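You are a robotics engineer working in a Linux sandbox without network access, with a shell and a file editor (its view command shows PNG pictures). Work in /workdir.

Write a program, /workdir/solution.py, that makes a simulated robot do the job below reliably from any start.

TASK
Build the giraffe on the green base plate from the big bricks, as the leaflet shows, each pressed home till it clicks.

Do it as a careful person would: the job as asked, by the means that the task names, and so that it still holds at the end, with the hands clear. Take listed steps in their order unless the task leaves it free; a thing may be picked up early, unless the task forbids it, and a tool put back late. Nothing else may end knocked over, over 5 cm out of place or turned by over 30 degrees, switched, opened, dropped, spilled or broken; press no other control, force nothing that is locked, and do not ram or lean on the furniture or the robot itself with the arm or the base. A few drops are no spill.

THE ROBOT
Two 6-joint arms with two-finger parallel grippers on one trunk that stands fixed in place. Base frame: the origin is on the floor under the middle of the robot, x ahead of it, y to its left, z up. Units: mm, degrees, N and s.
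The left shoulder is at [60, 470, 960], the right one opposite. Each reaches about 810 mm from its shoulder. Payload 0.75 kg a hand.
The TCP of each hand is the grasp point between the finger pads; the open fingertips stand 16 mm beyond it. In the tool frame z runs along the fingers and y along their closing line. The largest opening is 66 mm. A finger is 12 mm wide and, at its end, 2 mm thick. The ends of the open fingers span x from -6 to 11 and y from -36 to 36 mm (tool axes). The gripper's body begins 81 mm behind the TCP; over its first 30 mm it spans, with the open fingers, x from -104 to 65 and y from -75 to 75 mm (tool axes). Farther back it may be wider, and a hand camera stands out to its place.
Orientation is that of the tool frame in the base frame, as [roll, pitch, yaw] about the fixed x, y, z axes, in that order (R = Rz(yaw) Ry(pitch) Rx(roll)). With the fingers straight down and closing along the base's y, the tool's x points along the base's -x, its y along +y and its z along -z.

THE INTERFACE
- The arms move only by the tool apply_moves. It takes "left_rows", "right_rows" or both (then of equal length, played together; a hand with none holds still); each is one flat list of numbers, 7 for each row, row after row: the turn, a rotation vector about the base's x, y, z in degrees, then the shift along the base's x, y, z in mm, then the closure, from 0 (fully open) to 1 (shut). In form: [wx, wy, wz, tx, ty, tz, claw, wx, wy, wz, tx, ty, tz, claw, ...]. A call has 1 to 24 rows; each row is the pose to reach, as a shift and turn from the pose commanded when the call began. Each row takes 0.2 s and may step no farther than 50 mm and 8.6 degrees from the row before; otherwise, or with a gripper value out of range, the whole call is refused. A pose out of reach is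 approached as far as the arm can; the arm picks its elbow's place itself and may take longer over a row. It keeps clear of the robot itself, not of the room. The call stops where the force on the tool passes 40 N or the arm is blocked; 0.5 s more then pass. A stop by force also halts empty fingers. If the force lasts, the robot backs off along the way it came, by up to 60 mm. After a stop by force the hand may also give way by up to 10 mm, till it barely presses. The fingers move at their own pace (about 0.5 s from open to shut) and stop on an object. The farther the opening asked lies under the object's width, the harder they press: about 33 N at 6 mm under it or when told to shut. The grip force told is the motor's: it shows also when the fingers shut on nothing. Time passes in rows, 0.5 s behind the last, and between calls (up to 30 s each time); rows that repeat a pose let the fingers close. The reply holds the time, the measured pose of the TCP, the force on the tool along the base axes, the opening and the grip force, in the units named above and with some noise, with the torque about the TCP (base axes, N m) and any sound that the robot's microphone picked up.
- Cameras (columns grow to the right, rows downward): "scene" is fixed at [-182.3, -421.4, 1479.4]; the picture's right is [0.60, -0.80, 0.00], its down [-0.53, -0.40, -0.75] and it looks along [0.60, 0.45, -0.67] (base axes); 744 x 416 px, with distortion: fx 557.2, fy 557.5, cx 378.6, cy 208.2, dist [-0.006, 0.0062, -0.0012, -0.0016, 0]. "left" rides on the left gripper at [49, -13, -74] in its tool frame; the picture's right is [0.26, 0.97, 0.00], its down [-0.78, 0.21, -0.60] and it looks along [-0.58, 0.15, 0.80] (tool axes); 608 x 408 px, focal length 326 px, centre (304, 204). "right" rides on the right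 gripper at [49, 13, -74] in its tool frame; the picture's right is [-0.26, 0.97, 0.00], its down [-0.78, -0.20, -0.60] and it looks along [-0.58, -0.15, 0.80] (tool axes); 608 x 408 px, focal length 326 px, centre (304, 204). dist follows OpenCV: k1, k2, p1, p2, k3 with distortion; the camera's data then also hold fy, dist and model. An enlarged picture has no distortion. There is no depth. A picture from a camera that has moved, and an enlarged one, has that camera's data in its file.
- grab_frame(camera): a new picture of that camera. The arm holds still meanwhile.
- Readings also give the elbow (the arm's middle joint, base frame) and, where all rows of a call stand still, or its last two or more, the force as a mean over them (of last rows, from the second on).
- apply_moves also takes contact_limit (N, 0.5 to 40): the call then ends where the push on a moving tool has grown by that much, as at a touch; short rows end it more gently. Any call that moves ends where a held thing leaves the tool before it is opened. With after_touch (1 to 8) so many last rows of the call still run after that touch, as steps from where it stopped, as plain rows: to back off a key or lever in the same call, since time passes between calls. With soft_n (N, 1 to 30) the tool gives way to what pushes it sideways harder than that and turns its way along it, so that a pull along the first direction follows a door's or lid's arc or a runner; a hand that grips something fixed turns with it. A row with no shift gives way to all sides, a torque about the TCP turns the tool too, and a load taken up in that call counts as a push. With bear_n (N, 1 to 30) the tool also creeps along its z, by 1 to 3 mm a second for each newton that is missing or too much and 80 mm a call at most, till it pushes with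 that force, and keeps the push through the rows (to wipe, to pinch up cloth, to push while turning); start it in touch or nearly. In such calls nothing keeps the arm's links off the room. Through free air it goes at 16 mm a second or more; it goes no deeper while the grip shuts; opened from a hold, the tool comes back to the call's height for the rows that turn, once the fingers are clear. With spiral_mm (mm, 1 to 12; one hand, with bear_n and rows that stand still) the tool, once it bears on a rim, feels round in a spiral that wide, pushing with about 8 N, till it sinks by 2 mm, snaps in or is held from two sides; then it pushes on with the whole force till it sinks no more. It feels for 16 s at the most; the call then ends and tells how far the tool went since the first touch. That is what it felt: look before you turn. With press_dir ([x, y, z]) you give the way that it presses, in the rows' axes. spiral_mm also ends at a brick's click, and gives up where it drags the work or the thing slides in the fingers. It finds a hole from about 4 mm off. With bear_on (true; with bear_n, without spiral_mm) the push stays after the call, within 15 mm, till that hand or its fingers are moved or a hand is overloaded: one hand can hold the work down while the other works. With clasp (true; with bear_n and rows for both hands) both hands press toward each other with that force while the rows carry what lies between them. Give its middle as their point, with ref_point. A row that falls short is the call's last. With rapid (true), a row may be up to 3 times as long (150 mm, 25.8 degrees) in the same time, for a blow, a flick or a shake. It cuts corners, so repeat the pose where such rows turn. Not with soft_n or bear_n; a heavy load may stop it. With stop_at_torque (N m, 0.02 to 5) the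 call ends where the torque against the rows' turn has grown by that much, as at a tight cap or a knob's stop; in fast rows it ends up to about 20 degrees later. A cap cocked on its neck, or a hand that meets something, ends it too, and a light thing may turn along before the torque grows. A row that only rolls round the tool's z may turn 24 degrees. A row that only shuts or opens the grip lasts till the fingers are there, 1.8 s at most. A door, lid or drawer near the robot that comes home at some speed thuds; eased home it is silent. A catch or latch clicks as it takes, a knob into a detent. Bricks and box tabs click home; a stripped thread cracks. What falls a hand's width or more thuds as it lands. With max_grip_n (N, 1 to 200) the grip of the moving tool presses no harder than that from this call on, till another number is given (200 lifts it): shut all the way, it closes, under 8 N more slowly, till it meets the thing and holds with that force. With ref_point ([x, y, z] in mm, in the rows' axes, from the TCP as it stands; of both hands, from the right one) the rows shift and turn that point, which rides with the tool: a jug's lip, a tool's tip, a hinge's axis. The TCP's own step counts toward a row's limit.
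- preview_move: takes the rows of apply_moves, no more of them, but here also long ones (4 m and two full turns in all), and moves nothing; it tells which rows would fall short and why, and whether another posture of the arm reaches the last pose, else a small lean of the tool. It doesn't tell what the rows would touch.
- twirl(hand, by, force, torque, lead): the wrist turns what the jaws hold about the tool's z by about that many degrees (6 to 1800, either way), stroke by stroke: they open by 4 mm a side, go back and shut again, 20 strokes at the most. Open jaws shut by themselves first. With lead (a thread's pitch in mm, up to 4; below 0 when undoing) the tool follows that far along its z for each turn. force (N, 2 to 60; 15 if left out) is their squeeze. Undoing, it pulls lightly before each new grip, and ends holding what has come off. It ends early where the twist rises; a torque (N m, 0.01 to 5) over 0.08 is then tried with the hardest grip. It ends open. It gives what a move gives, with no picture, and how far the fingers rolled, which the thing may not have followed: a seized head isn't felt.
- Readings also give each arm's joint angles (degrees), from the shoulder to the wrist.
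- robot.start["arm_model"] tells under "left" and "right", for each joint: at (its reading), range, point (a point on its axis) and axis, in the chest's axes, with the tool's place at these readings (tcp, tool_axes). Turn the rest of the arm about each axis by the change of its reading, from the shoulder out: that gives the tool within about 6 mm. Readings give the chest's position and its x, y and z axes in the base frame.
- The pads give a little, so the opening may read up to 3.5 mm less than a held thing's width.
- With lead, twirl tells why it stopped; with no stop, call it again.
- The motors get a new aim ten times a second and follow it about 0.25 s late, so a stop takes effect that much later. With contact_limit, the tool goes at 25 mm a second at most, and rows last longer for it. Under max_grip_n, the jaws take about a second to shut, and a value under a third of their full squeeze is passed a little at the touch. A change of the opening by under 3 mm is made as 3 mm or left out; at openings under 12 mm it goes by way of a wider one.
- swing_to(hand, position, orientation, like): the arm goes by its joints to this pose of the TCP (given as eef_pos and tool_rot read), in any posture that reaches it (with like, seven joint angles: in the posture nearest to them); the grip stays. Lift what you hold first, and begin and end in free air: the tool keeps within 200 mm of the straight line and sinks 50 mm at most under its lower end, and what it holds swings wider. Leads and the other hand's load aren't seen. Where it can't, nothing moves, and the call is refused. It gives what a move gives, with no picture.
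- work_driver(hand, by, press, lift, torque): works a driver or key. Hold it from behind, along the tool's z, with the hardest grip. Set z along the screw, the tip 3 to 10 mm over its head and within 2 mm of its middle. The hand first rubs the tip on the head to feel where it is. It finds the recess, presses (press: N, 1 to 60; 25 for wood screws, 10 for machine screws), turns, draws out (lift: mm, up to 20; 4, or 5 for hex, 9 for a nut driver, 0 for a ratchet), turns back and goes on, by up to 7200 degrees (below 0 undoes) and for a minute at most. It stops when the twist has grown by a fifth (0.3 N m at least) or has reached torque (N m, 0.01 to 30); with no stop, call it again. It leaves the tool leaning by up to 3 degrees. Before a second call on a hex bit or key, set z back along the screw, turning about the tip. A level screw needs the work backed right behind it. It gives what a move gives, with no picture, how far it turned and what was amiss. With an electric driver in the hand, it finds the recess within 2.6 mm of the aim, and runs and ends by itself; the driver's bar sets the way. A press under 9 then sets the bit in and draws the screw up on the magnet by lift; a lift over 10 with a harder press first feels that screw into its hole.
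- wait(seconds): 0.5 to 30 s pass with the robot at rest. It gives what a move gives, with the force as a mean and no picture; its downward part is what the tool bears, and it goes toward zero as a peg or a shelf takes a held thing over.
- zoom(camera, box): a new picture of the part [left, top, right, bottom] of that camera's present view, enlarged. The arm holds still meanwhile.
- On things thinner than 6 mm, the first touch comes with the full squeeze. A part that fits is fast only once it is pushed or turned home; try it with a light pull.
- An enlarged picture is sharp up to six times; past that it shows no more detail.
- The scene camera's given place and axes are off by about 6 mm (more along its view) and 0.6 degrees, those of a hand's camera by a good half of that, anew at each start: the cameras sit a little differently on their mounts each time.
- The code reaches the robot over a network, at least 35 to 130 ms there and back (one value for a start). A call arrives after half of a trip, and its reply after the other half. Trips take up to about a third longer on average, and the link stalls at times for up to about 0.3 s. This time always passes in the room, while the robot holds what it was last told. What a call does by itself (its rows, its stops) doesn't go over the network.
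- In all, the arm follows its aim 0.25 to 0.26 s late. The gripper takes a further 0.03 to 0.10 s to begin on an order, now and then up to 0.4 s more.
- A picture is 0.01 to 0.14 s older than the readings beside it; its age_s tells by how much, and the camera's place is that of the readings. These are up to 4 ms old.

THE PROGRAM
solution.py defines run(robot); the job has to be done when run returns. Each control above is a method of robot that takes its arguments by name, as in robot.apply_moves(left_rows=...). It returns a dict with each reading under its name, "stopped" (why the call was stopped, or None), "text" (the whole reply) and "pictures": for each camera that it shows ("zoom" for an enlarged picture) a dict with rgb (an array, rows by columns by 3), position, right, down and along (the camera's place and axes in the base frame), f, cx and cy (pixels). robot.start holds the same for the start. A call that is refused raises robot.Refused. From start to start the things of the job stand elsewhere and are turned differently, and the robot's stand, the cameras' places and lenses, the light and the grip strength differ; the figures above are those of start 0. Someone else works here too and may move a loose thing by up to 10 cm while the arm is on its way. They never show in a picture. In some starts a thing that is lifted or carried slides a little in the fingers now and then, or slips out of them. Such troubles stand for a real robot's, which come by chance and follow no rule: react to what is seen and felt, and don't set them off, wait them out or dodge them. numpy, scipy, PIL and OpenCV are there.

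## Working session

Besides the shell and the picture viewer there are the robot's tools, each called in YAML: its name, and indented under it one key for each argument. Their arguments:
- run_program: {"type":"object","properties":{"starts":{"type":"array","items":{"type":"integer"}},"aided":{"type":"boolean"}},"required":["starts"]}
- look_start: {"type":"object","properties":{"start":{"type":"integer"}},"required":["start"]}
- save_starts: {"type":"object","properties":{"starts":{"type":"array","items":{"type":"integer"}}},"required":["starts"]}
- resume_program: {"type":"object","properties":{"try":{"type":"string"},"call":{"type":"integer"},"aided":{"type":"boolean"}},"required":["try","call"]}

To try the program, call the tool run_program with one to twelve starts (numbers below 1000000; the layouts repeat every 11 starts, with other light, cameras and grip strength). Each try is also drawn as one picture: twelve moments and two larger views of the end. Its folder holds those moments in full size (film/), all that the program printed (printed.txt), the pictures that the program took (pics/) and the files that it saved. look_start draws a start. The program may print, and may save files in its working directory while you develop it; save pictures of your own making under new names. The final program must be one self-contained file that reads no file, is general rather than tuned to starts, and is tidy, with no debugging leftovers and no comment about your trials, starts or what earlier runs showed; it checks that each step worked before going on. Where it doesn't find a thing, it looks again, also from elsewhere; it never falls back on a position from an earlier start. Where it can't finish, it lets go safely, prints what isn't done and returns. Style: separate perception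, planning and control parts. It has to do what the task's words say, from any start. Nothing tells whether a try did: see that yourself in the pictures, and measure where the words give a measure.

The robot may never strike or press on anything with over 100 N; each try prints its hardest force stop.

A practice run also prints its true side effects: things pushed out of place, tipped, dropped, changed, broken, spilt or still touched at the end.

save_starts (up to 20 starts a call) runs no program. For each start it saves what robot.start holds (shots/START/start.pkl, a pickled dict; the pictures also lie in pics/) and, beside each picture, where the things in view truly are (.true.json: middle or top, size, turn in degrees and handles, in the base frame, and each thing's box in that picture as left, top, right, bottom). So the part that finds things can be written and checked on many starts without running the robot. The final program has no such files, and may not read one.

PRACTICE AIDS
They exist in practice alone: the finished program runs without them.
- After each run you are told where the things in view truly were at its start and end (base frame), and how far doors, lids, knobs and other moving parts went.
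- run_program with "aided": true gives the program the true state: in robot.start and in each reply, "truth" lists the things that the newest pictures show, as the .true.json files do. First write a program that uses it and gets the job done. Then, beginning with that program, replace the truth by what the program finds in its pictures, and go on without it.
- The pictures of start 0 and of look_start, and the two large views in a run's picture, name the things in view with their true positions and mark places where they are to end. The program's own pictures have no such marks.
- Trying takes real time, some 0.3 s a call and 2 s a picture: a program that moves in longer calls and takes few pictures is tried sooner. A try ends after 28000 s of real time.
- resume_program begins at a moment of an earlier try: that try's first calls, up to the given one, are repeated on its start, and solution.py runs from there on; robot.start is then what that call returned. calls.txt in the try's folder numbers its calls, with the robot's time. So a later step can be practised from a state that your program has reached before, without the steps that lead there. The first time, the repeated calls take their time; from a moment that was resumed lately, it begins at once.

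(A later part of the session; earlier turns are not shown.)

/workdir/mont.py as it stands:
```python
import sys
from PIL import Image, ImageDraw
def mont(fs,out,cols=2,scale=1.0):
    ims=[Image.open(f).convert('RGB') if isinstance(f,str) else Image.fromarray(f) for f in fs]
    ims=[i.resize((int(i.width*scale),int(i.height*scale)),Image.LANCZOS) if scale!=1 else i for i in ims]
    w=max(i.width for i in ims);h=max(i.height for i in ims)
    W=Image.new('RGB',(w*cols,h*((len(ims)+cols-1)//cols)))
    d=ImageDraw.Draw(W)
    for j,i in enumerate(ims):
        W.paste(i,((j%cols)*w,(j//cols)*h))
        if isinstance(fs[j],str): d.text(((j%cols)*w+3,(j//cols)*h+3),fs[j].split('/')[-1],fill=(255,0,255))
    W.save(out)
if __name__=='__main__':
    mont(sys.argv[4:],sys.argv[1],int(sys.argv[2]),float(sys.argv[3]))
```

```bash
cd /workdir && grep -n "def \|^class " src/j_plan.py src/n_job.py src/m_work.py | cut -c1-150
```

```text
src/j_plan.py:23:def hand_points(hand, gap):
src/j_plan.py:38:def stand_room(points):
src/j_plan.py:43:def upright_tool(shape, turn=0.0):
src/j_plan.py:48:def open_gap(shape, hold):
src/j_plan.py:54:def holds(shape, box, leans):
src/j_plan.py:71:def releases(hand, shape, hold):
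src/j_plan.py:90:class Planner:
src/j_plan.py:94:    def __init__(self, site):
src/j_plan.py:98:    def joints(self, hand, T, reserve=0.0):
src/j_plan.py:109:    def bearing(self, hand, place):
src/j_plan.py:112:    def overhang(self, points):
src/j_plan.py:117:    def risk(self, hand, T, gap, solids, least=1.5):
src/j_plan.py:126:    def can_come(self, hand, T, gap, solids):
src/j_plan.py:131:    def grasps(self, hand, shape, pose, solids, upright=False, reserve=0.0):
src/j_plan.py:146:    def all_grasps(self, shape, pose, solids, reserve=0.0):
src/j_plan.py:149:    def seating(self, hand, step, hold, base, reserve=0.0):
src/j_plan.py:169:    def builders(self, step, base, reserve=1.8):
src/j_plan.py:176:    def finished(self, base, count=len(LEAFLET)):
src/j_plan.py:180:    def direct_grasps(self, shape, pose, solids, builders, reserve=0.0):
src/j_plan.py:184:    def moves_needed(self, shape, pose, solids, builders, reserve=0.0):
src/j_plan.py:194:    def free_places(self, shape, start, solids, builders):
src/j_plan.py:209:    def resting_place(self, hand, shape, hold, rest, places, solids, builders, worst):
src/j_plan.py:234:    def putting(self, hand, shape, hold, start, solids, builders, worst=3):
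src/j_plan.py:244:    def moving_grasp(self, part, solids, builders, worst):
src/j_plan.py:249:        def cost(grasp, allowed):
src/j_plan.py:253:        def least_cost(grasp):
src/j_plan.py:262:    def gets_shut_in(self, part):
src/j_plan.py:267:        def is_free(solids):
src/j_plan.py:273:    def stance(self, step, hand, tool):
src/j_plan.py:281:    def base_shift(self):
src/j_plan.py:301:    def in_way(self, shift):
src/j_plan.py:305:    def swept(self, shift):
src/j_plan.py:309:    def pulls(self, part):
src/j_plan.py:321:    def rake(self, part, shift=None):
src/j_plan.py:343:    def viewpoint(self, hand, place, height, swing=0.0):
src/j_plan.py:355:    def route(self, hand, start, goal, gap):
src/n_job.py:10:class Unfinished(Exception):
src/n_job.py:14:class Job:
src/n_job.py:17:    def __init__(self, robot):
src/n_job.py:23:    def lookouts(self, hand, side=0.35):
src/n_job.py:28:    def survey(self):
src/n_job.py:42:    def search(self, shapes, fully=False):
src/n_job.py:61:    def setting(self, shape, part=None):
src/n_job.py:69:    def shift_part(self, part, worst=2):
src/n_job.py:77:    def draw(self, part, shift=None):
src/n_job.py:84:    def observe(self, hand, part):
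src/n_job.py:95:    def free(self, part, worst):
src/n_job.py:103:    def prepare(self, chosen):
src/n_job.py:119:    def fetch(self, step):
src/n_job.py:136:    def deliver(self, step):
src/n_job.py:155:    def put_down(self):
src/n_job.py:163:    def settle(self, step):
src/n_job.py:184:    def act(self, step):
src/n_job.py:198:    def attempt(self, action, *arguments):
src/n_job.py:208:    def build(self):
src/n_job.py:220:    def withdraw(self):
src/n_job.py:227:def run(robot):
src/m_work.py:11:class Hands:
src/m_work.py:14:    def __init__(self, robot):
src/m_work.py:24:    def rest_pose(self, hand):
src/m_work.py:28:    def wake(self):
src/m_work.py:38:    def move(self, hand, T):
src/m_work.py:45:    def park(self):
src/m_work.py:50:    def travel(self, hand, T):
src/m_work.py:57:    def look_at(self, hand, place, height=SURVEY_HEIGHT, swing=0.0):
src/m_work.py:63:    def calibrate(self, hand, places):
src/m_work.py:71:    def check_load(self, shot=None):
src/m_work.py:79:    def approach(self, part, grasp):
src/m_work.py:94:    def pick(self, part, grasp):
src/m_work.py:125:    def release(self):
src/m_work.py:133:    def set_down(self, pose):
src/m_work.py:150:    def rake(self, part, rake):
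src/m_work.py:170:    def find_base(self, shot, others=()):
src/m_work.py:177:    def sight(self, step, turn):
src/m_work.py:188:    def land(self, arm, place):
src/m_work.py:193:        def miss():
src/m_work.py:222:    def push(self, arm, point, forces, clicks):
src/m_work.py:232:    def seat(self, step, turn):
src/m_work.py:262:    def inspect(self, hand, T):
src/m_work.py:273:    def thumb(self, hand, T, step):
src/m_work.py:294:    def recover(self):
```

```bash
cd /workdir && P=runs/030_start106/pics && python mont.py /tmp/m106.png 2 1.0 $P/478_left.png $P/502_left.png $P/513_left.png $P/540_left.png; sed -n 88,200p src/j_plan.py; sed -n 262,345p src/j_plan.py
```

```text
class Planner:
    """Decides which hand takes what, how, and by which way. Nothing is known of the room beside the parts, so the
    grippers are kept as far as can be over the ground between the parts."""

    def __init__(self, site):
        self.site, self.world, self.chains = site, site.world, site.world.chains
        self.failures, self.shift_plan, self.tried_places = collections.Counter(), None, []

    def joints(self, hand, T, reserve=0.0):
        """The joints' readings at a true pose, or None if it is not well within reach."""
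        chain = self.chains[hand]
        q = chain.solve(T)
        if q is None or stand_room(carry(T, hand_points(hand, OPENING))) < 6 * reserve - 15:
            return None
        q = q - self.world.offsets(hand)
        inside = (q > chain.limits[:, 0] + 8).all() and (q < chain.limits[:, 1] - [8, 0, 8, 8, 8, 8]).all()
        bent = q[2] > STRAIGHTEST_ELBOW + reserve and q[4] > STRAIGHTEST_WRIST
        return q if inside and bent and q[1] < SHOULDER_LIMIT - reserve else None

    def bearing(self, hand, place):
        return heading(place - self.chains[hand].shoulder)

    def overhang(self, points):
        """How far the points that are low enough to meet something lie outside the known ground."""
        low = points[points[:, 2] < self.world.table + TALLEST_THING]
        return self.site.beyond(low) if len(low) else 0.0

    def risk(self, hand, T, gap, solids, least=1.5):
        """A cost for the gripper's standing at a pose, or None where it would touch something."""
        own = hand_points(hand, round(gap))
        points = carry(T, own)
        room = clearance(points, solids)
        if room < least or (points[:, 2] < self.world.table + np.where(own[:, 2] < -10, 6, 0)).any():
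            return None
        return 8 * excess(8, room) + 3 * excess(20, stand_room(points)) + 2 * excess(self.overhang(points), SAFE_OVERHANG)

    def can_come(self, hand, T, gap, solids):
        """Whether a hand can come to a pose along its fingers and leave it upward."""
        return (self.joints(hand, raised(T, HOVER)) is not None and (T[2, 2] < -0.99 or self.joints(
            hand, backed(T, HOVER)) is not None and self.risk(hand, backed(T, HOVER), gap, solids) is not None))

    def grasps(self, hand, shape, pose, solids, upright=False, reserve=0.0):
        """The ways for a hand to take a part; upright ones only if it is to be built in."""
        if norm(pose[:2, 3] - self.chains[hand].shoulder[:2]) > (610 if upright else 730):
            return
        leans = (0,) if upright else LEANS if tilt_of(pose) < 5 else range(-40, 41, 10)
        boxes = np.nonzero(BOX_TURNS[:, :, 2] @ pose[2, :3] > 0.55)[0]
        for turn, lean, hold in itertools.chain(*(holds(shape, box, leans) for box in boxes)):
            T, gap = pose @ inverse(hold), open_gap(shape, hold)
            if upright and turn % 180 and shape.period > 90 or self.joints(hand, T, reserve) is None:
                continue
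            risk = self.risk(hand, T, gap, solids, 1.5 + 1.6 * reserve)
            if risk is not None and self.can_come(hand, T, gap, solids):
                key = (hand, shape, *np.round(T[:2, 3] / 15), round(T[0, 0]), round(T[1, 0]), lean)
                yield Grasp(risk + 180 - tilt_of(T) + 10 * (gap > 50) + 60 * self.failures[key], hand, turn, hold, key)

    def all_grasps(self, shape, pose, solids, reserve=0.0):
        return [grasp for hand in self.chains for grasp in self.grasps(hand, shape, pose, solids, reserve=reserve)]

    def seating(self, hand, step, hold, base, reserve=0.0):
        """The best way of pressing a held part onto its place, or None.
        An overhang toward the camera would hide the place."""
        earlier = LEAFLET[:[other is step for other in LEAFLET].index(True)]
        solids = [(BASE, base)] + [(other.shape, base @ other.slot) for other in earlier]
        found = []
        for turn in np.arange(0, 360, step.shape.period):
            T = base @ step.slot @ level(0, 0, 0, turn) @ inverse(hold)
            q = self.joints(hand, T, reserve)
            if q is None or tilt_of(T) < 168 or self.joints(hand, raised(T, 28)) is None:
                continue
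            risk = self.risk(hand, T, open_gap(step.shape, hold), solids, 0.3)
            if risk is not None and (step.shape.period == 90 or abs(hold[1, 1]) > 0.8):
                camera_side = base[:3, :2].T @ T[:3, 0]
                key = (hand, len(earlier), *camera_side.round())
                hiding = excess(-np.mean(step.spots, 0)[0] * camera_side[0], 0)
                cost = risk + 0.05 * abs(q[5]) + 2 * excess(40, q[2]) + 5 * hiding + 60 * self.failures[key]
                found.append(Seating(cost, turn, key))
        return min(found, default=None)

    def builders(self, step, base, reserve=1.8):
        """The (hand, turn) of the upright grasps with which a step's place can be reached."""
        turns = np.arange(0, step.shape.period, 180)
        ways = [(hand, turn) for hand in self.chains for turn in turns
                if self.seating(hand, step, inverse(upright_tool(step.shape, turn)), base, reserve)]
        return [(hand, turn + more) for hand, turn in ways for more in np.arange(0, 360, step.shape.period)]

    def finished(self, base, count=len(LEAFLET)):
        """The solids that the steps still to come, up to a count, will add."""
        return [(step.shape, base @ step.slot) for step in LEAFLET[len(self.site.built):count]]

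    def direct_grasps(self, shape, pose, solids, builders, reserve=0.0):
        return [grasp for hand in dict(builders) for grasp in self.grasps(hand, shape, pose, solids, True, reserve)
                if (hand, grasp.turn) in builders]

    def moves_needed(self, shape, pose, solids, builders, reserve=0.0):
        """How often a part at a pose has to be set down before it can be built in (3: no hand can take it), and a cost."""
        for count in range(3):
            hands = [hand for hand in self.chains if (hand in dict(builders)) == (count == 1)]
            grasps = ([grasp for hand in hands for grasp in self.grasps(hand, shape, pose, solids, reserve=reserve)]
                      if count else self.direct_grasps(shape, pose, solids, builders, reserve))
            if grasps:
                return count, min(grasp.cost for grasp in grasps)
        return 3, 0.0

    def free_places(self, shape, start, solids, builders):
        """Points of the table where there is room for a part, with a cost each, best first."""
        ground = self.site.footprints
        front = np.c_[np.full(len(ground), ground[:, 0].min()), ground[:, 1].clip(None, ground[:, 1].max() - 120)]
        ground = cv2.convexHull(np.vstack([ground, front]).astype(np.float32))[:, 0].astype(float)
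        xs, ys = (np.arange(low, high, 12.0) for low, high in zip(ground.min(0), ground.max(0)))
        grid = np.array(list(itertools.product(xs, ys)))
    def gets_shut_in(self, part):
        """Whether no hand can take a part once the next one is built in, so that it had better be moved now."""
        site, pose = self.site, self.world.pose(part)
        next_one = self.finished(self.world.pose(site.base), len(site.built) + 1)

        def is_free(solids):
            return any(any(self.grasps(hand, part.shape, pose, solids, reserve=0.5)) for hand in self.chains)

        return not is_free(site.solids(but=part) + next_one) and (
            is_free(site.solids(but=part)) or not is_free(site.solids_of(site.base) + next_one))

    def stance(self, step, hand, tool):
        """A hand and its pose over a step's place, as near as can be to the hand and the tool's pose given."""
        place = self.world.pose(self.site.base) @ step.slot
        turns = range(0, 360, 90 if step.shape.period == 90 else 180)
        poses = [(other, place @ upright_tool(step.shape, turn)) for other in self.chains for turn in turns]
        poses = [(other, T) for other, T in poses if all(self.joints(other, raised(T, z)) is not None for z in (0, 28))]
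        return min(poses, key=lambda entry: 200 * (entry[0] != hand) + norm(difference(entry[1], tool)[3:]), default=None)

    def base_shift(self):
        """The least shift of the base plate that brings all places within reach, with the parts in its way."""
        base, steps = self.world.pose(self.site.base), LEAFLET[len(self.site.built):]
        if all(self.builders(step, base, 1.8 if self.site.built else 4.0) for step in steps):
            return np.zeros(3), []
        if self.shift_plan and norm(difference(base, self.shift_plan[0])) < 5:
            return self.shift_plan[1], self.in_way(self.shift_plan[1])
        best = math.inf, np.zeros(3)
        inward = [self.bearing(hand, base[:3, 3]) + swing for hand in self.chains for swing in (180, 155, 205, 130, 230)]
        for direction in inward + [0]:
            for length in np.arange(8, min(best[0], 260), 8):
                shift = length * towards(direction)
                goal = shifted(base, shift)
                if all(self.builders(step, goal, 5.5) for step in steps):
                    cost = length + 25 * len(self.in_way(shift)) + 3 * excess(self.overhang(carry(goal, BASE.foot)), 25)
                    best = min(best, (cost, shift), key=lambda entry: entry[0])
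                    break
        self.shift_plan = base, best[1]
        return best[1], self.in_way(best[1])

    def in_way(self, shift):
        return [part for part in self.site.loose
                if clearance(carry(self.world.pose(part), part.shape.foot) + [0, 0, 2], self.swept(shift)) < 7]

    def swept(self, shift):
        base = self.world.pose(self.site.base)
        return [(BASE, shifted(base, share * shift)) for share in THIRDS]

    def pulls(self, part):
        """The shifts by which a brick can be drawn over free table toward a shoulder, with a cost each."""
        pose, shape, solids = self.world.pose(part), part.shape, self.site.solids(but=part)
        points, later = carry(pose, shape.points[::6]), solids + self.finished(self.world.pose(self.site.base))
        room = min(3.0, clearance(points, solids) - 1)
        for hand, swing, length in itertools.product(self.chains, (0, -35, 35, -70, 70), (30, 55, 80)):
            pull = -length * towards(self.bearing(hand, pose[:3, 3]) + swing)
            way = np.vstack([points + share * pull for share in (0.25, 0.5, 0.75, 1.0)])
            if clearance(way, solids) > room and self.site.beyond(way) < max(10, self.site.beyond(points)):
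                shut_in = not self.all_grasps(shape, shifted(pose, pull), later, 2.0)
                yield 0.5 * length + 0.3 * abs(swing) + 200 * shut_in, pull

    def rake(self, part, shift=None):
        """How shut fingertips on its top can draw a part over the table: by a shift, or else to where it can be taken."""
        pose, shape, best = self.world.pose(part), part.shape, (math.inf, None)
        lanes = itertools.product((-48, -16, 16, 48), (-32, 32)) if shape is BASE else [(6 * shape.sloped, 0)]
        spots = [carry(pose, (x, y, shape.height)) for x, y in lanes]
        if tilt_of(pose) > 5:
            spots = [np.append(carry(pose, shape.middle)[:2], carry(pose, shape.corners)[:, 2].max())]
        loose = self.site.solids(but=part)
        solids, pulls = loose + self.site.solids_of(part)[1:], list(self.pulls(part)) if shift is None else [(0.0, shift)]
        for spot, hand, lean, swing in itertools.product(spots, self.chains, (*LEANS, 46), (0, -35, 35)):
            tool = pointing_down(self.bearing(hand, spot) + swing, lean)
            tool[:3, 3] = spot - carry(tool, (PAD_MIDDLE + 2.5 * (lean > 0), 0, TIP_DEPTH))
            tool[2, 3] += spot[2] - carry(tool, (9, 0, TIP_DEPTH))[2]
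            in_reach = all(self.joints(hand, raised(tool, z)) is not None for z in (-3, 30))
            risk = self.risk(hand, tool, 0, solids, 5.0) if in_reach else None
            for cost, pull in pulls if risk is not None else ():
                cost += risk + lean + 0.2 * abs(swing) + 0.5 * abs(np.cross(spot - pose[:3, 3], pull)[2]) / norm(pull)
                if cost < best[0] and self.joints(hand, shifted(tool, pull)) is not None and all(
                        self.risk(hand, shifted(tool, share * pull), 0, loose, 4.0) is not None for share in THIRDS):
                    best = cost, Rake(hand, tool, pull)
        return best[1]

    def viewpoint(self, hand, place, height, swing=0.0):
        """A safe pose, about this high over the table, that shows a place clear of the fingers and their load."""
        mount = self.world.mount(hand)
```

```bash
cd /workdir && cat src/n_job.py; sed -n 145,300p src/m_work.py
```

```text
# ---------------------------------------------------------------- the job

MOST_ACTIONS = 30
MOST_DETOURS = 6
SEATED_RISE = 2.6
VIEWS_ROUND_A_LOSS = ((0, 0, 200, 0), (-80, 0, 200, 0), (80, 0, 200, 0), (0, 120, 240, 0), (0, -120, 240, 0),
                      (0, 0, 200, 70), (0, 0, 200, -70))


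class Unfinished(Exception):
    """The job cannot be carried on."""


class Job:
    """Works through the leaflet; each action is chosen anew from what is known of the table."""

    def __init__(self, robot):
        self.hands = Hands(robot)
        self.site, self.world, self.planner = self.hands.site, self.hands.world, self.hands.planner
        self.unfound = collections.Counter()
        self.done = self.clicks = self.detours = 0

    def lookouts(self, hand, side=0.35):
        """Places on the table ahead of an arm, part way out to its shoulder's side."""
        x, y, _ = self.world.chains[hand].shoulder
        return [np.array([x + ahead, side * y, 0]) for ahead in (270, 370, 470, 560)]

    def survey(self):
        self.hands.wake()
        for hand in HANDS:
            self.hands.calibrate(hand, self.lookouts(hand)[::-1])
            for place in self.lookouts(hand):
                if self.hands.look_at(hand, place):
                    self.hands.scout.sweep(self.hands.eyes[hand])
        self.site.last_loss = None
        self.search(SHAPES, fully=True)
        self.site.note_ground()
        if self.site.base in self.site.parts and self.world.pose(self.site.base)[0, 0] < 0:
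            self.world.mean[self.world.slots[self.site.base][2]] += 180
        log("table", self.world.table, [(h, self.world.offsets(h)) for h in HANDS], +self.site.missing())  #dbg

    def search(self, shapes, fully=False):
        """Look from more and more places until a part of each shape is known (or, fully, all of them)."""
        site, views = self.site, []
        if site.last_loss is not None:
            for x, y, height, swing in VIEWS_ROUND_A_LOSS:
                place = site.last_loss + [x, y, 0]
                nearer = min(HANDS, key=lambda hand: norm(place - self.world.chains[hand].shoulder))
                views.append((nearer, place, height, swing))
        for side, swing in ((0.05, 0), (0.35, 30), (0.7, 0), (0.35, -30), (0.1, 60)):
            views += [(hand, place, SURVEY_HEIGHT, swing) for hand in HANDS for place in self.lookouts(hand, side)]
        for hand, place, height, swing in views:
            missing, known = site.missing(), {part.shape for part in site.parts}
            if all(missing[shape] <= 0 or not fully and shape in known for shape in shapes):
                break
            hand = site.load.hand if site.load else hand
            log("SEARCH", [s.name for s in shapes if missing[s] > 0], hand, place)  #dbg
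            if any(self.hands.look_at(hand, place, lift, swing) for lift in (height, SURVEY_HEIGHT)):
                self.hands.scout.sweep(self.hands.eyes[hand])

    def setting(self, shape, part=None):
        """What a new place for a part must keep clear of, and the hands that will build it in."""
        shift, _ = self.planner.base_shift()
        base = shifted(self.world.pose(self.site.base), shift)
        count = next(count for count in range(len(self.site.built), len(LEAFLET)) if LEAFLET[count].shape is shape)
        solids = self.site.solids(but=part) + self.planner.swept(shift) + self.planner.finished(base, count)
        return solids, self.planner.builders(LEAFLET[count], base)

    def shift_part(self, part, worst=2):
        """Take up a part for which there is a place with at most that many moves to go, or else rake it nearer;
        False if neither can be done."""
        grasp = self.planner.moving_grasp(part, *self.setting(part.shape, part), worst)
        if grasp:
            self.hands.pick(part, grasp)
        return grasp is not None or self.draw(part)

    def draw(self, part, shift=None):
        rake = self.planner.rake(part, shift)
        if rake and self.observe(rake.hand, part):
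            self.hands.rake(part, self.planner.rake(part, shift) or rake)
            self.observe(rake.hand, part)
        return rake is not None

    def observe(self, hand, part):
        """Look at a part from near by; True if it is still about where it was."""
        hands, place = self.hands, self.world.pose(part)[:3, 3]
        for height, swing in ((130, 0), (190, 0), (130, 40), (SURVEY_HEIGHT, 0)):
            if hands.look_at(hand, place, height, swing) and part in hands.scout.sweep(hands.eyes[hand], place):
                return norm(self.world.pose(part)[:3, 3] - place) < 12
            if part not in self.site.parts:
                return False
        self.site.forget(part)
        return False

    def free(self, part, worst):
        """Move a part on, or else one of the parts next to it."""
        place = self.world.pose(part)[:3, 3]
        gaps = {other: norm(self.world.pose(other)[:3, 3] - place) - other.shape.radius for other in self.site.loose}
        neighbours = [other for other in sorted(gaps, key=gaps.get) if other is not part and gaps[other] < 90]
        if not self.shift_part(part, worst) and not any(self.shift_part(other) for other in neighbours):
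            raise Unfinished(f"the {part.shape.name} is out of reach")

    def prepare(self, chosen):
        """Do the first thing that has to come before the next step: right a fallen part, bring the base plate within reach,
        or move a part that would be shut in. False if there is nothing to do."""
        site, planner = self.site, self.planner
        if any(part.fallen is not None and self.shift_part(part) for part in site.loose):
            return True
        shift, in_way = planner.base_shift()
        if shift.any():
            if not any(self.shift_part(part) for part in in_way) and not self.draw(site.base, shift):
                raise Unfinished("the base plate is out of reach")
            return True
        moved = self.detours < MOST_DETOURS and any(
            part is not chosen and planner.gets_shut_in(part) and self.shift_part(part) for part in site.loose)
        self.detours += moved
        return moved

    def fetch(self, step):
        """With empty hands: take up the handiest part for this step, unless something has to be done first."""
        site, planner = self.site, self.planner
        builders = planner.builders(step, self.world.pose(site.base))
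        needs = {part: planner.moves_needed(part.shape, self.world.pose(part), site.solids(but=part), builders)
                 if part.fallen is None else (4, 0.0) for part in site.loose if part.shape is step.shape}
        chosen = min(needs, key=needs.get)
        if self.prepare(chosen):
            return
        if not builders:
            raise Unfinished("the base plate is out of reach")
        if needs[chosen][0]:
            self.free(chosen, needs[chosen][0] - 1)
        else:
            grasps = planner.direct_grasps(step.shape, self.world.pose(chosen), site.solids(but=chosen), builders)
            self.hands.pick(chosen, min(grasps, key=lambda grasp: grasp.cost))

    def deliver(self, step):
        """With a part in hand: build it in if that is due and can be done, or else put it down at a better place."""
        load, planner = self.site.load, self.planner
        due = load.shape is step.shape and load.measured and load.tries < 2 and not planner.base_shift()[0].any()
        seating = planner.seating(load.hand, step, load.hold, self.world.pose(self.site.base)) if due else None
        if not seating:
            self.put_down()
            return
        self.clicks = self.hands.link.clicks
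        try:
            self.hands.seat(step, seating.turn)
        except Mishap:
            if self.hands.link.clicks == self.clicks:
                load.tries += 1
                planner.failures[seating.key] += 1
                raise
        self.site.set_built(len(self.site.built) + 1)
        self.hands.release()

    def put_down(self):
        load = self.site.load
        here = self.hands.arms[load.hand].pose[:3, 3]
        pose = self.planner.putting(load.hand, load.shape, load.hold, here, *self.setting(load.shape))[1]
        pose = load.origin if pose is None else pose
        self.planner.tried_places.append(pose[:3, 3])
        self.hands.set_down(pose)

    def settle(self, step):
        """See that the part put on has clicked and sits flat; press it again if not, and at last take it for loose."""
        hand, felt = self.hands.busy or HANDS[0], math.inf
        stance = self.planner.stance(step, hand, self.hands.arms[hand].pose)
        if stance is None:
            raise Unfinished("the base plate is out of reach")
        for presses in range(3):
            seen, clicked = self.hands.inspect(*stance), self.hands.link.clicks > self.clicks
            if clicked and min(seen, felt) < SEATED_RISE or presses == 2 and max(seen, felt) < 0.7 * SEATED_RISE:
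                log("BUILT", step.shape.name, self.hands.link.clicks - self.clicks)  #dbg
                self.done += 1
                return
            if presses == 2 or seen == math.inf and not clicked:
                break
            felt = self.hands.thumb(*stance, step)
        self.site.set_built(self.done)
        part = Part(step.shape, raised(self.world.pose(self.site.base) @ step.slot, 3))
        self.world.put(part, part.fallen)
        self.site.add(part)
        raise Mishap(f"the {step.shape.name} has not gone home")

    def act(self, step):
        site = self.site
        action = self.deliver if site.load else self.settle if len(site.built) > self.done else self.fetch
        if action == self.fetch:
            self.search(site.missing() - self.unfound, fully=True)
            self.unfound = +site.missing()
        for shape in [BASE] + [step.shape] * (action == self.fetch):
            self.search([shape])
            if all(part.shape is not shape for part in site.parts):
                raise Unfinished(f"the {shape.name} was not found")
        if site.base in site.parts:
            site.note_ground()
            action(step)

    def attempt(self, action, *arguments):
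        """Carry out an action; after a mishap, get ready for another try and return False."""
        try:
            action(*arguments)
        except Mishap as mishap:
            print(f"Step {self.done + 1}: {mishap}.")
            self.hands.recover()
            return False
        return True

    def build(self):
        if not any(self.attempt(self.survey) for _ in range(3)):
            raise Unfinished("the table could not be surveyed")
        for number, step in enumerate(LEAFLET):
            self.detours, self.planner.tried_places = 0, []
            for _ in range(MOST_ACTIONS):
                self.attempt(self.act, step)
                if self.done > number:
                    break
            else:
                raise Unfinished(f"the {step.shape.name} could not be put on")

    def withdraw(self):
        """Put down what is still held and take the working hand away."""
        for _ in range(3):
            if (not self.site.load or self.attempt(self.put_down)) and self.attempt(self.hands.park):
                return


def run(robot):
    begin(robot)  #dbg
    job = Job(robot)
    try:
        job.build()
        print("The giraffe is built.")
    except Unfinished as reason:
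        left = ", ".join(step.shape.name for step in LEAFLET[job.done:])
        print(f"Not finished: {reason}. Still to be put on: {left}.")
    finally:
        job.withdraw()
        log("  down miss", difference(arm.pose, T))  #dbg
        self.release()
        if load.measured and tilt_of(pose) < 3 and pose[2, 3] < self.world.table + 6:
            self.site.add(part)

    def rake(self, part, rake):
        """Draw a part over the table with the shut fingertips on its top."""
        arm = self.arms[rake.hand]
        log("RAKE", part.shape.name, rake.hand, rake.touch[:3, 3], rake.shift, "lean", round(180 - tilt_of(rake.touch)))  #dbg
        arm.claw = 1.0
        self.travel(rake.hand, raised(rake.touch, 30))
        arm.go(raised(rake.touch, 8), pace=15)
        pressed = raised(rake.touch, -3)
        arm.go(pressed, pace=5, free=False)
        log("  rake at", difference(arm.pose, rake.touch), arm.read("ft_force"))  #dbg
        before = arm.pose
        arm.go(shifted(pressed, rake.shift), pace=5, free=False)
        log("  raked", difference(arm.pose, before), arm.read("ft_force"))  #dbg
        pose = shifted(self.world.pose(part), (arm.pose - before)[:3, 3] * [1, 1, 0])
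        self.world.put(part, pose, [8.0, 8.0, 20.0])
        part.fallen = None if part.fallen is None else pose
        arm.ease()
        arm.go(raised(arm.pose, 35), pace=15)
        arm.grip(OPENING)

    def find_base(self, shot, others=()):
        pose = self.scout.base_behind(shot, others)
        if pose is None:
            self.site.forget(self.site.base)
            raise Mishap("the base plate is not where it was")
        return pose

    def sight(self, step, turn):
        """Look at the held part over its place; returns the place's pose and how far the part is off it."""
        shot = self.eyes[self.site.load.hand].shot()
        pose = self.check_load(shot)
        if pose is None:
            raise Mishap(f"the {step.shape.name} lies oddly in the fingers")
        place = self.find_base(shot, [(step.shape, pose)]) @ step.slot @ level(0, 0, 0, turn)
        off = difference(inverse(place) @ pose, np.eye(4))
        log("  off", off)  #dbg
        return shot.camera @ place, off

    def land(self, arm, place):
        """Lower the held part to just over the studs, bring it true by the wrist, and let it down on them."""
        hold = self.site.load.hold
        point, T = hold[:3, 3], place @ inverse(hold)

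        def miss():
            return difference(arm.pose @ hold, raised(place, STUD_HEIGHT))

        if miss()[2] < 5:
            arm.go(raised(T, 12))
        arm.go(raised(T, STUD_HEIGHT + 2.0), pace=4)
        slides, asked = 0, math.inf
        for _ in range(10):
            off, sink = miss(), arm.point_jacobian(point)[:3, 1]
            landing = off[:3] - sink * max(off[2], 0) / sink[2]
            log("   at", off, "landing", landing[:2])  #dbg
            if off[2] > 12:
                raise Mishap("something lies on the part's place")
            slides += off[2] < 0.15 or off[2] > asked
            if slides > 2 or off[2] < CAUGHT_HEIGHT - STUD_HEIGHT:
                break
            if off[2] > 1.5 and norm(landing[:2]) < 1.2:
                asked = off[2] - 0.2
                arm.follow([arm.joints + (0.8 - off[2]) / sink[2] * np.eye(6)[1]], free=not slides)
            elif norm(landing[:2]) < 0.4 and abs(off[5]) < 0.6:
                break
            else:
                asked = math.inf
                arm.trim(point, -0.8 * landing, -0.8 * off[5], free=off[2] > 0.3 and not slides)
        aim = arm.aimed_joints
        aim[1] = max(aim[1], (arm.joints + arm.middle + DEAD_BAND)[1]) + 0.45
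        arm.play([aim] * 2)
        log("   landed", miss(), arm.read("ft_force"))  #dbg

    def push(self, arm, point, forces, clicks):
        """Press down harder and harder till there have been more clicks than a count, and once more."""
        aim, height = arm.aimed_joints, carry(arm.pose, point)[2]
        for force in forces:
            clicked = self.link.clicks > clicks
            arm.play([aim + arm.push_aims(point, force)] * 2)
            log("   push", force, carry(arm.pose, point), arm.read("ft_force"), self.link.clicks)  #dbg
            if clicked or carry(arm.pose, point)[2] < height - 9 or norm(arm.read("ft_force")) > 33:
                break

    def seat(self, step, turn):
        """Set the held part on its studs, trying round about until they catch, and press it down.
        It is left there once it has clicked, or else when it seems caught but does not go home in the fingers."""
        load, clicks, pushes = self.site.load, self.link.clicks, 0
        arm = self.arms[load.hand]
        log("SEAT", step.shape.name, load.hand, turn)  #dbg
        place = self.world.pose(self.site.base) @ step.slot @ level(0, 0, 0, turn)
        self.travel(load.hand, raised(place @ inverse(load.hold), 26))
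        place, off = self.sight(step, turn)
        for attempt in range(LANDINGS):
            if tilt_of(place @ inverse(load.hold)) < 166:
                break
            stray = 0.25 * math.sqrt(excess(attempt, 4))
            self.land(arm, shifted(place, stray * towards(137.5 * attempt)))
            place, off = self.sight(step, turn)
            if off[2] > CAUGHT_HEIGHT - 0.3 and norm(off[:2]) < CATCH_RADIUS + 0.2 + stray:
                self.push(arm, load.hold[:3, 3], (6,), clicks)
                place, off = self.sight(step, turn)
            if self.link.clicks > clicks or off[2] < CAUGHT_HEIGHT + 0.1 and norm(off[:2]) < CATCH_RADIUS + stray:
                log("  CAUGHT after", attempt + 1)  #dbg
                self.push(arm, load.hold[:3, 3], (5, 10, 15, 20, 24, 28), clicks)
                if self.link.clicks > clicks:
                    return
                arm.ease()
                pushes += 1
                place, off = self.sight(step, turn)
                if off[2] < 1.5 or pushes > 1 and off[2] < CAUGHT_HEIGHT - 0.3 and norm(off[:2]) < CATCH_RADIUS:
                    return
        raise Mishap(f"the {step.shape.name} would not catch on its studs")

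    def inspect(self, hand, T):
        """Look at the part put on last from over a pose; how far it stands over its place, infinite if it is not there."""
        for height in (HOVER, HOVER + 30):
            if self.busy != hand or norm(difference(raised(T, height), self.arms[hand].pose)) > 15:
                self.travel(hand, raised(T, height))
            shot = self.eyes[hand].shot()
            rise = self.scout.last_built(shot, self.find_base(shot))
            if rise < math.inf:
                break
        return rise

    def thumb(self, hand, T, step):
        """Press a part home from above with the shut fingertips, the tool turned as at a pose;
        returns how far from its due height the top was felt."""
        arm, clicks, felt = self.arms[hand], self.link.clicks, 0.0
        tip = np.array([PAD_MIDDLE, 0, TIP_DEPTH])
        arm.grip(0)
        for spot in step.spots:
            touch = frame(T[:3, :3], carry(self.world.pose(self.site.base) @ step.slot, spot)) @ level(*-tip)
            arm.go(raised(touch, 16))
            arm.go(raised(touch, 7), pace=4)
            arm.go(raised(touch, 1), pace=3, free=False)
            log("  THUMB", difference(arm.pose, touch))  #dbg
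            self.push(arm, tip, (8, 16, 22, 27) + (31,) * (self.link.clicks == clicks), self.link.clicks)
            log("  TIP", difference(arm.pose, touch))  #dbg
            felt = max(felt, abs(arm.pose[2, 3] - touch[2, 3]))
            arm.ease()
            arm.go(raised(touch, 16))
        arm.go(raised(T, HOVER))
        arm.grip(OPENING)
        return felt

    def recover(self):
        """After a mishap: get the working hand into free air, and note if it has lost its part."""
        if not self.busy:
            return
        arm, site = self.arms[self.busy], self.site
        with contextlib.suppress(Mishap):
            arm.go(raised(arm.pose, 30 * (arm.pose[2, 3] < self.world.table + TALLEST_THING)), pace=15, free=False)
```

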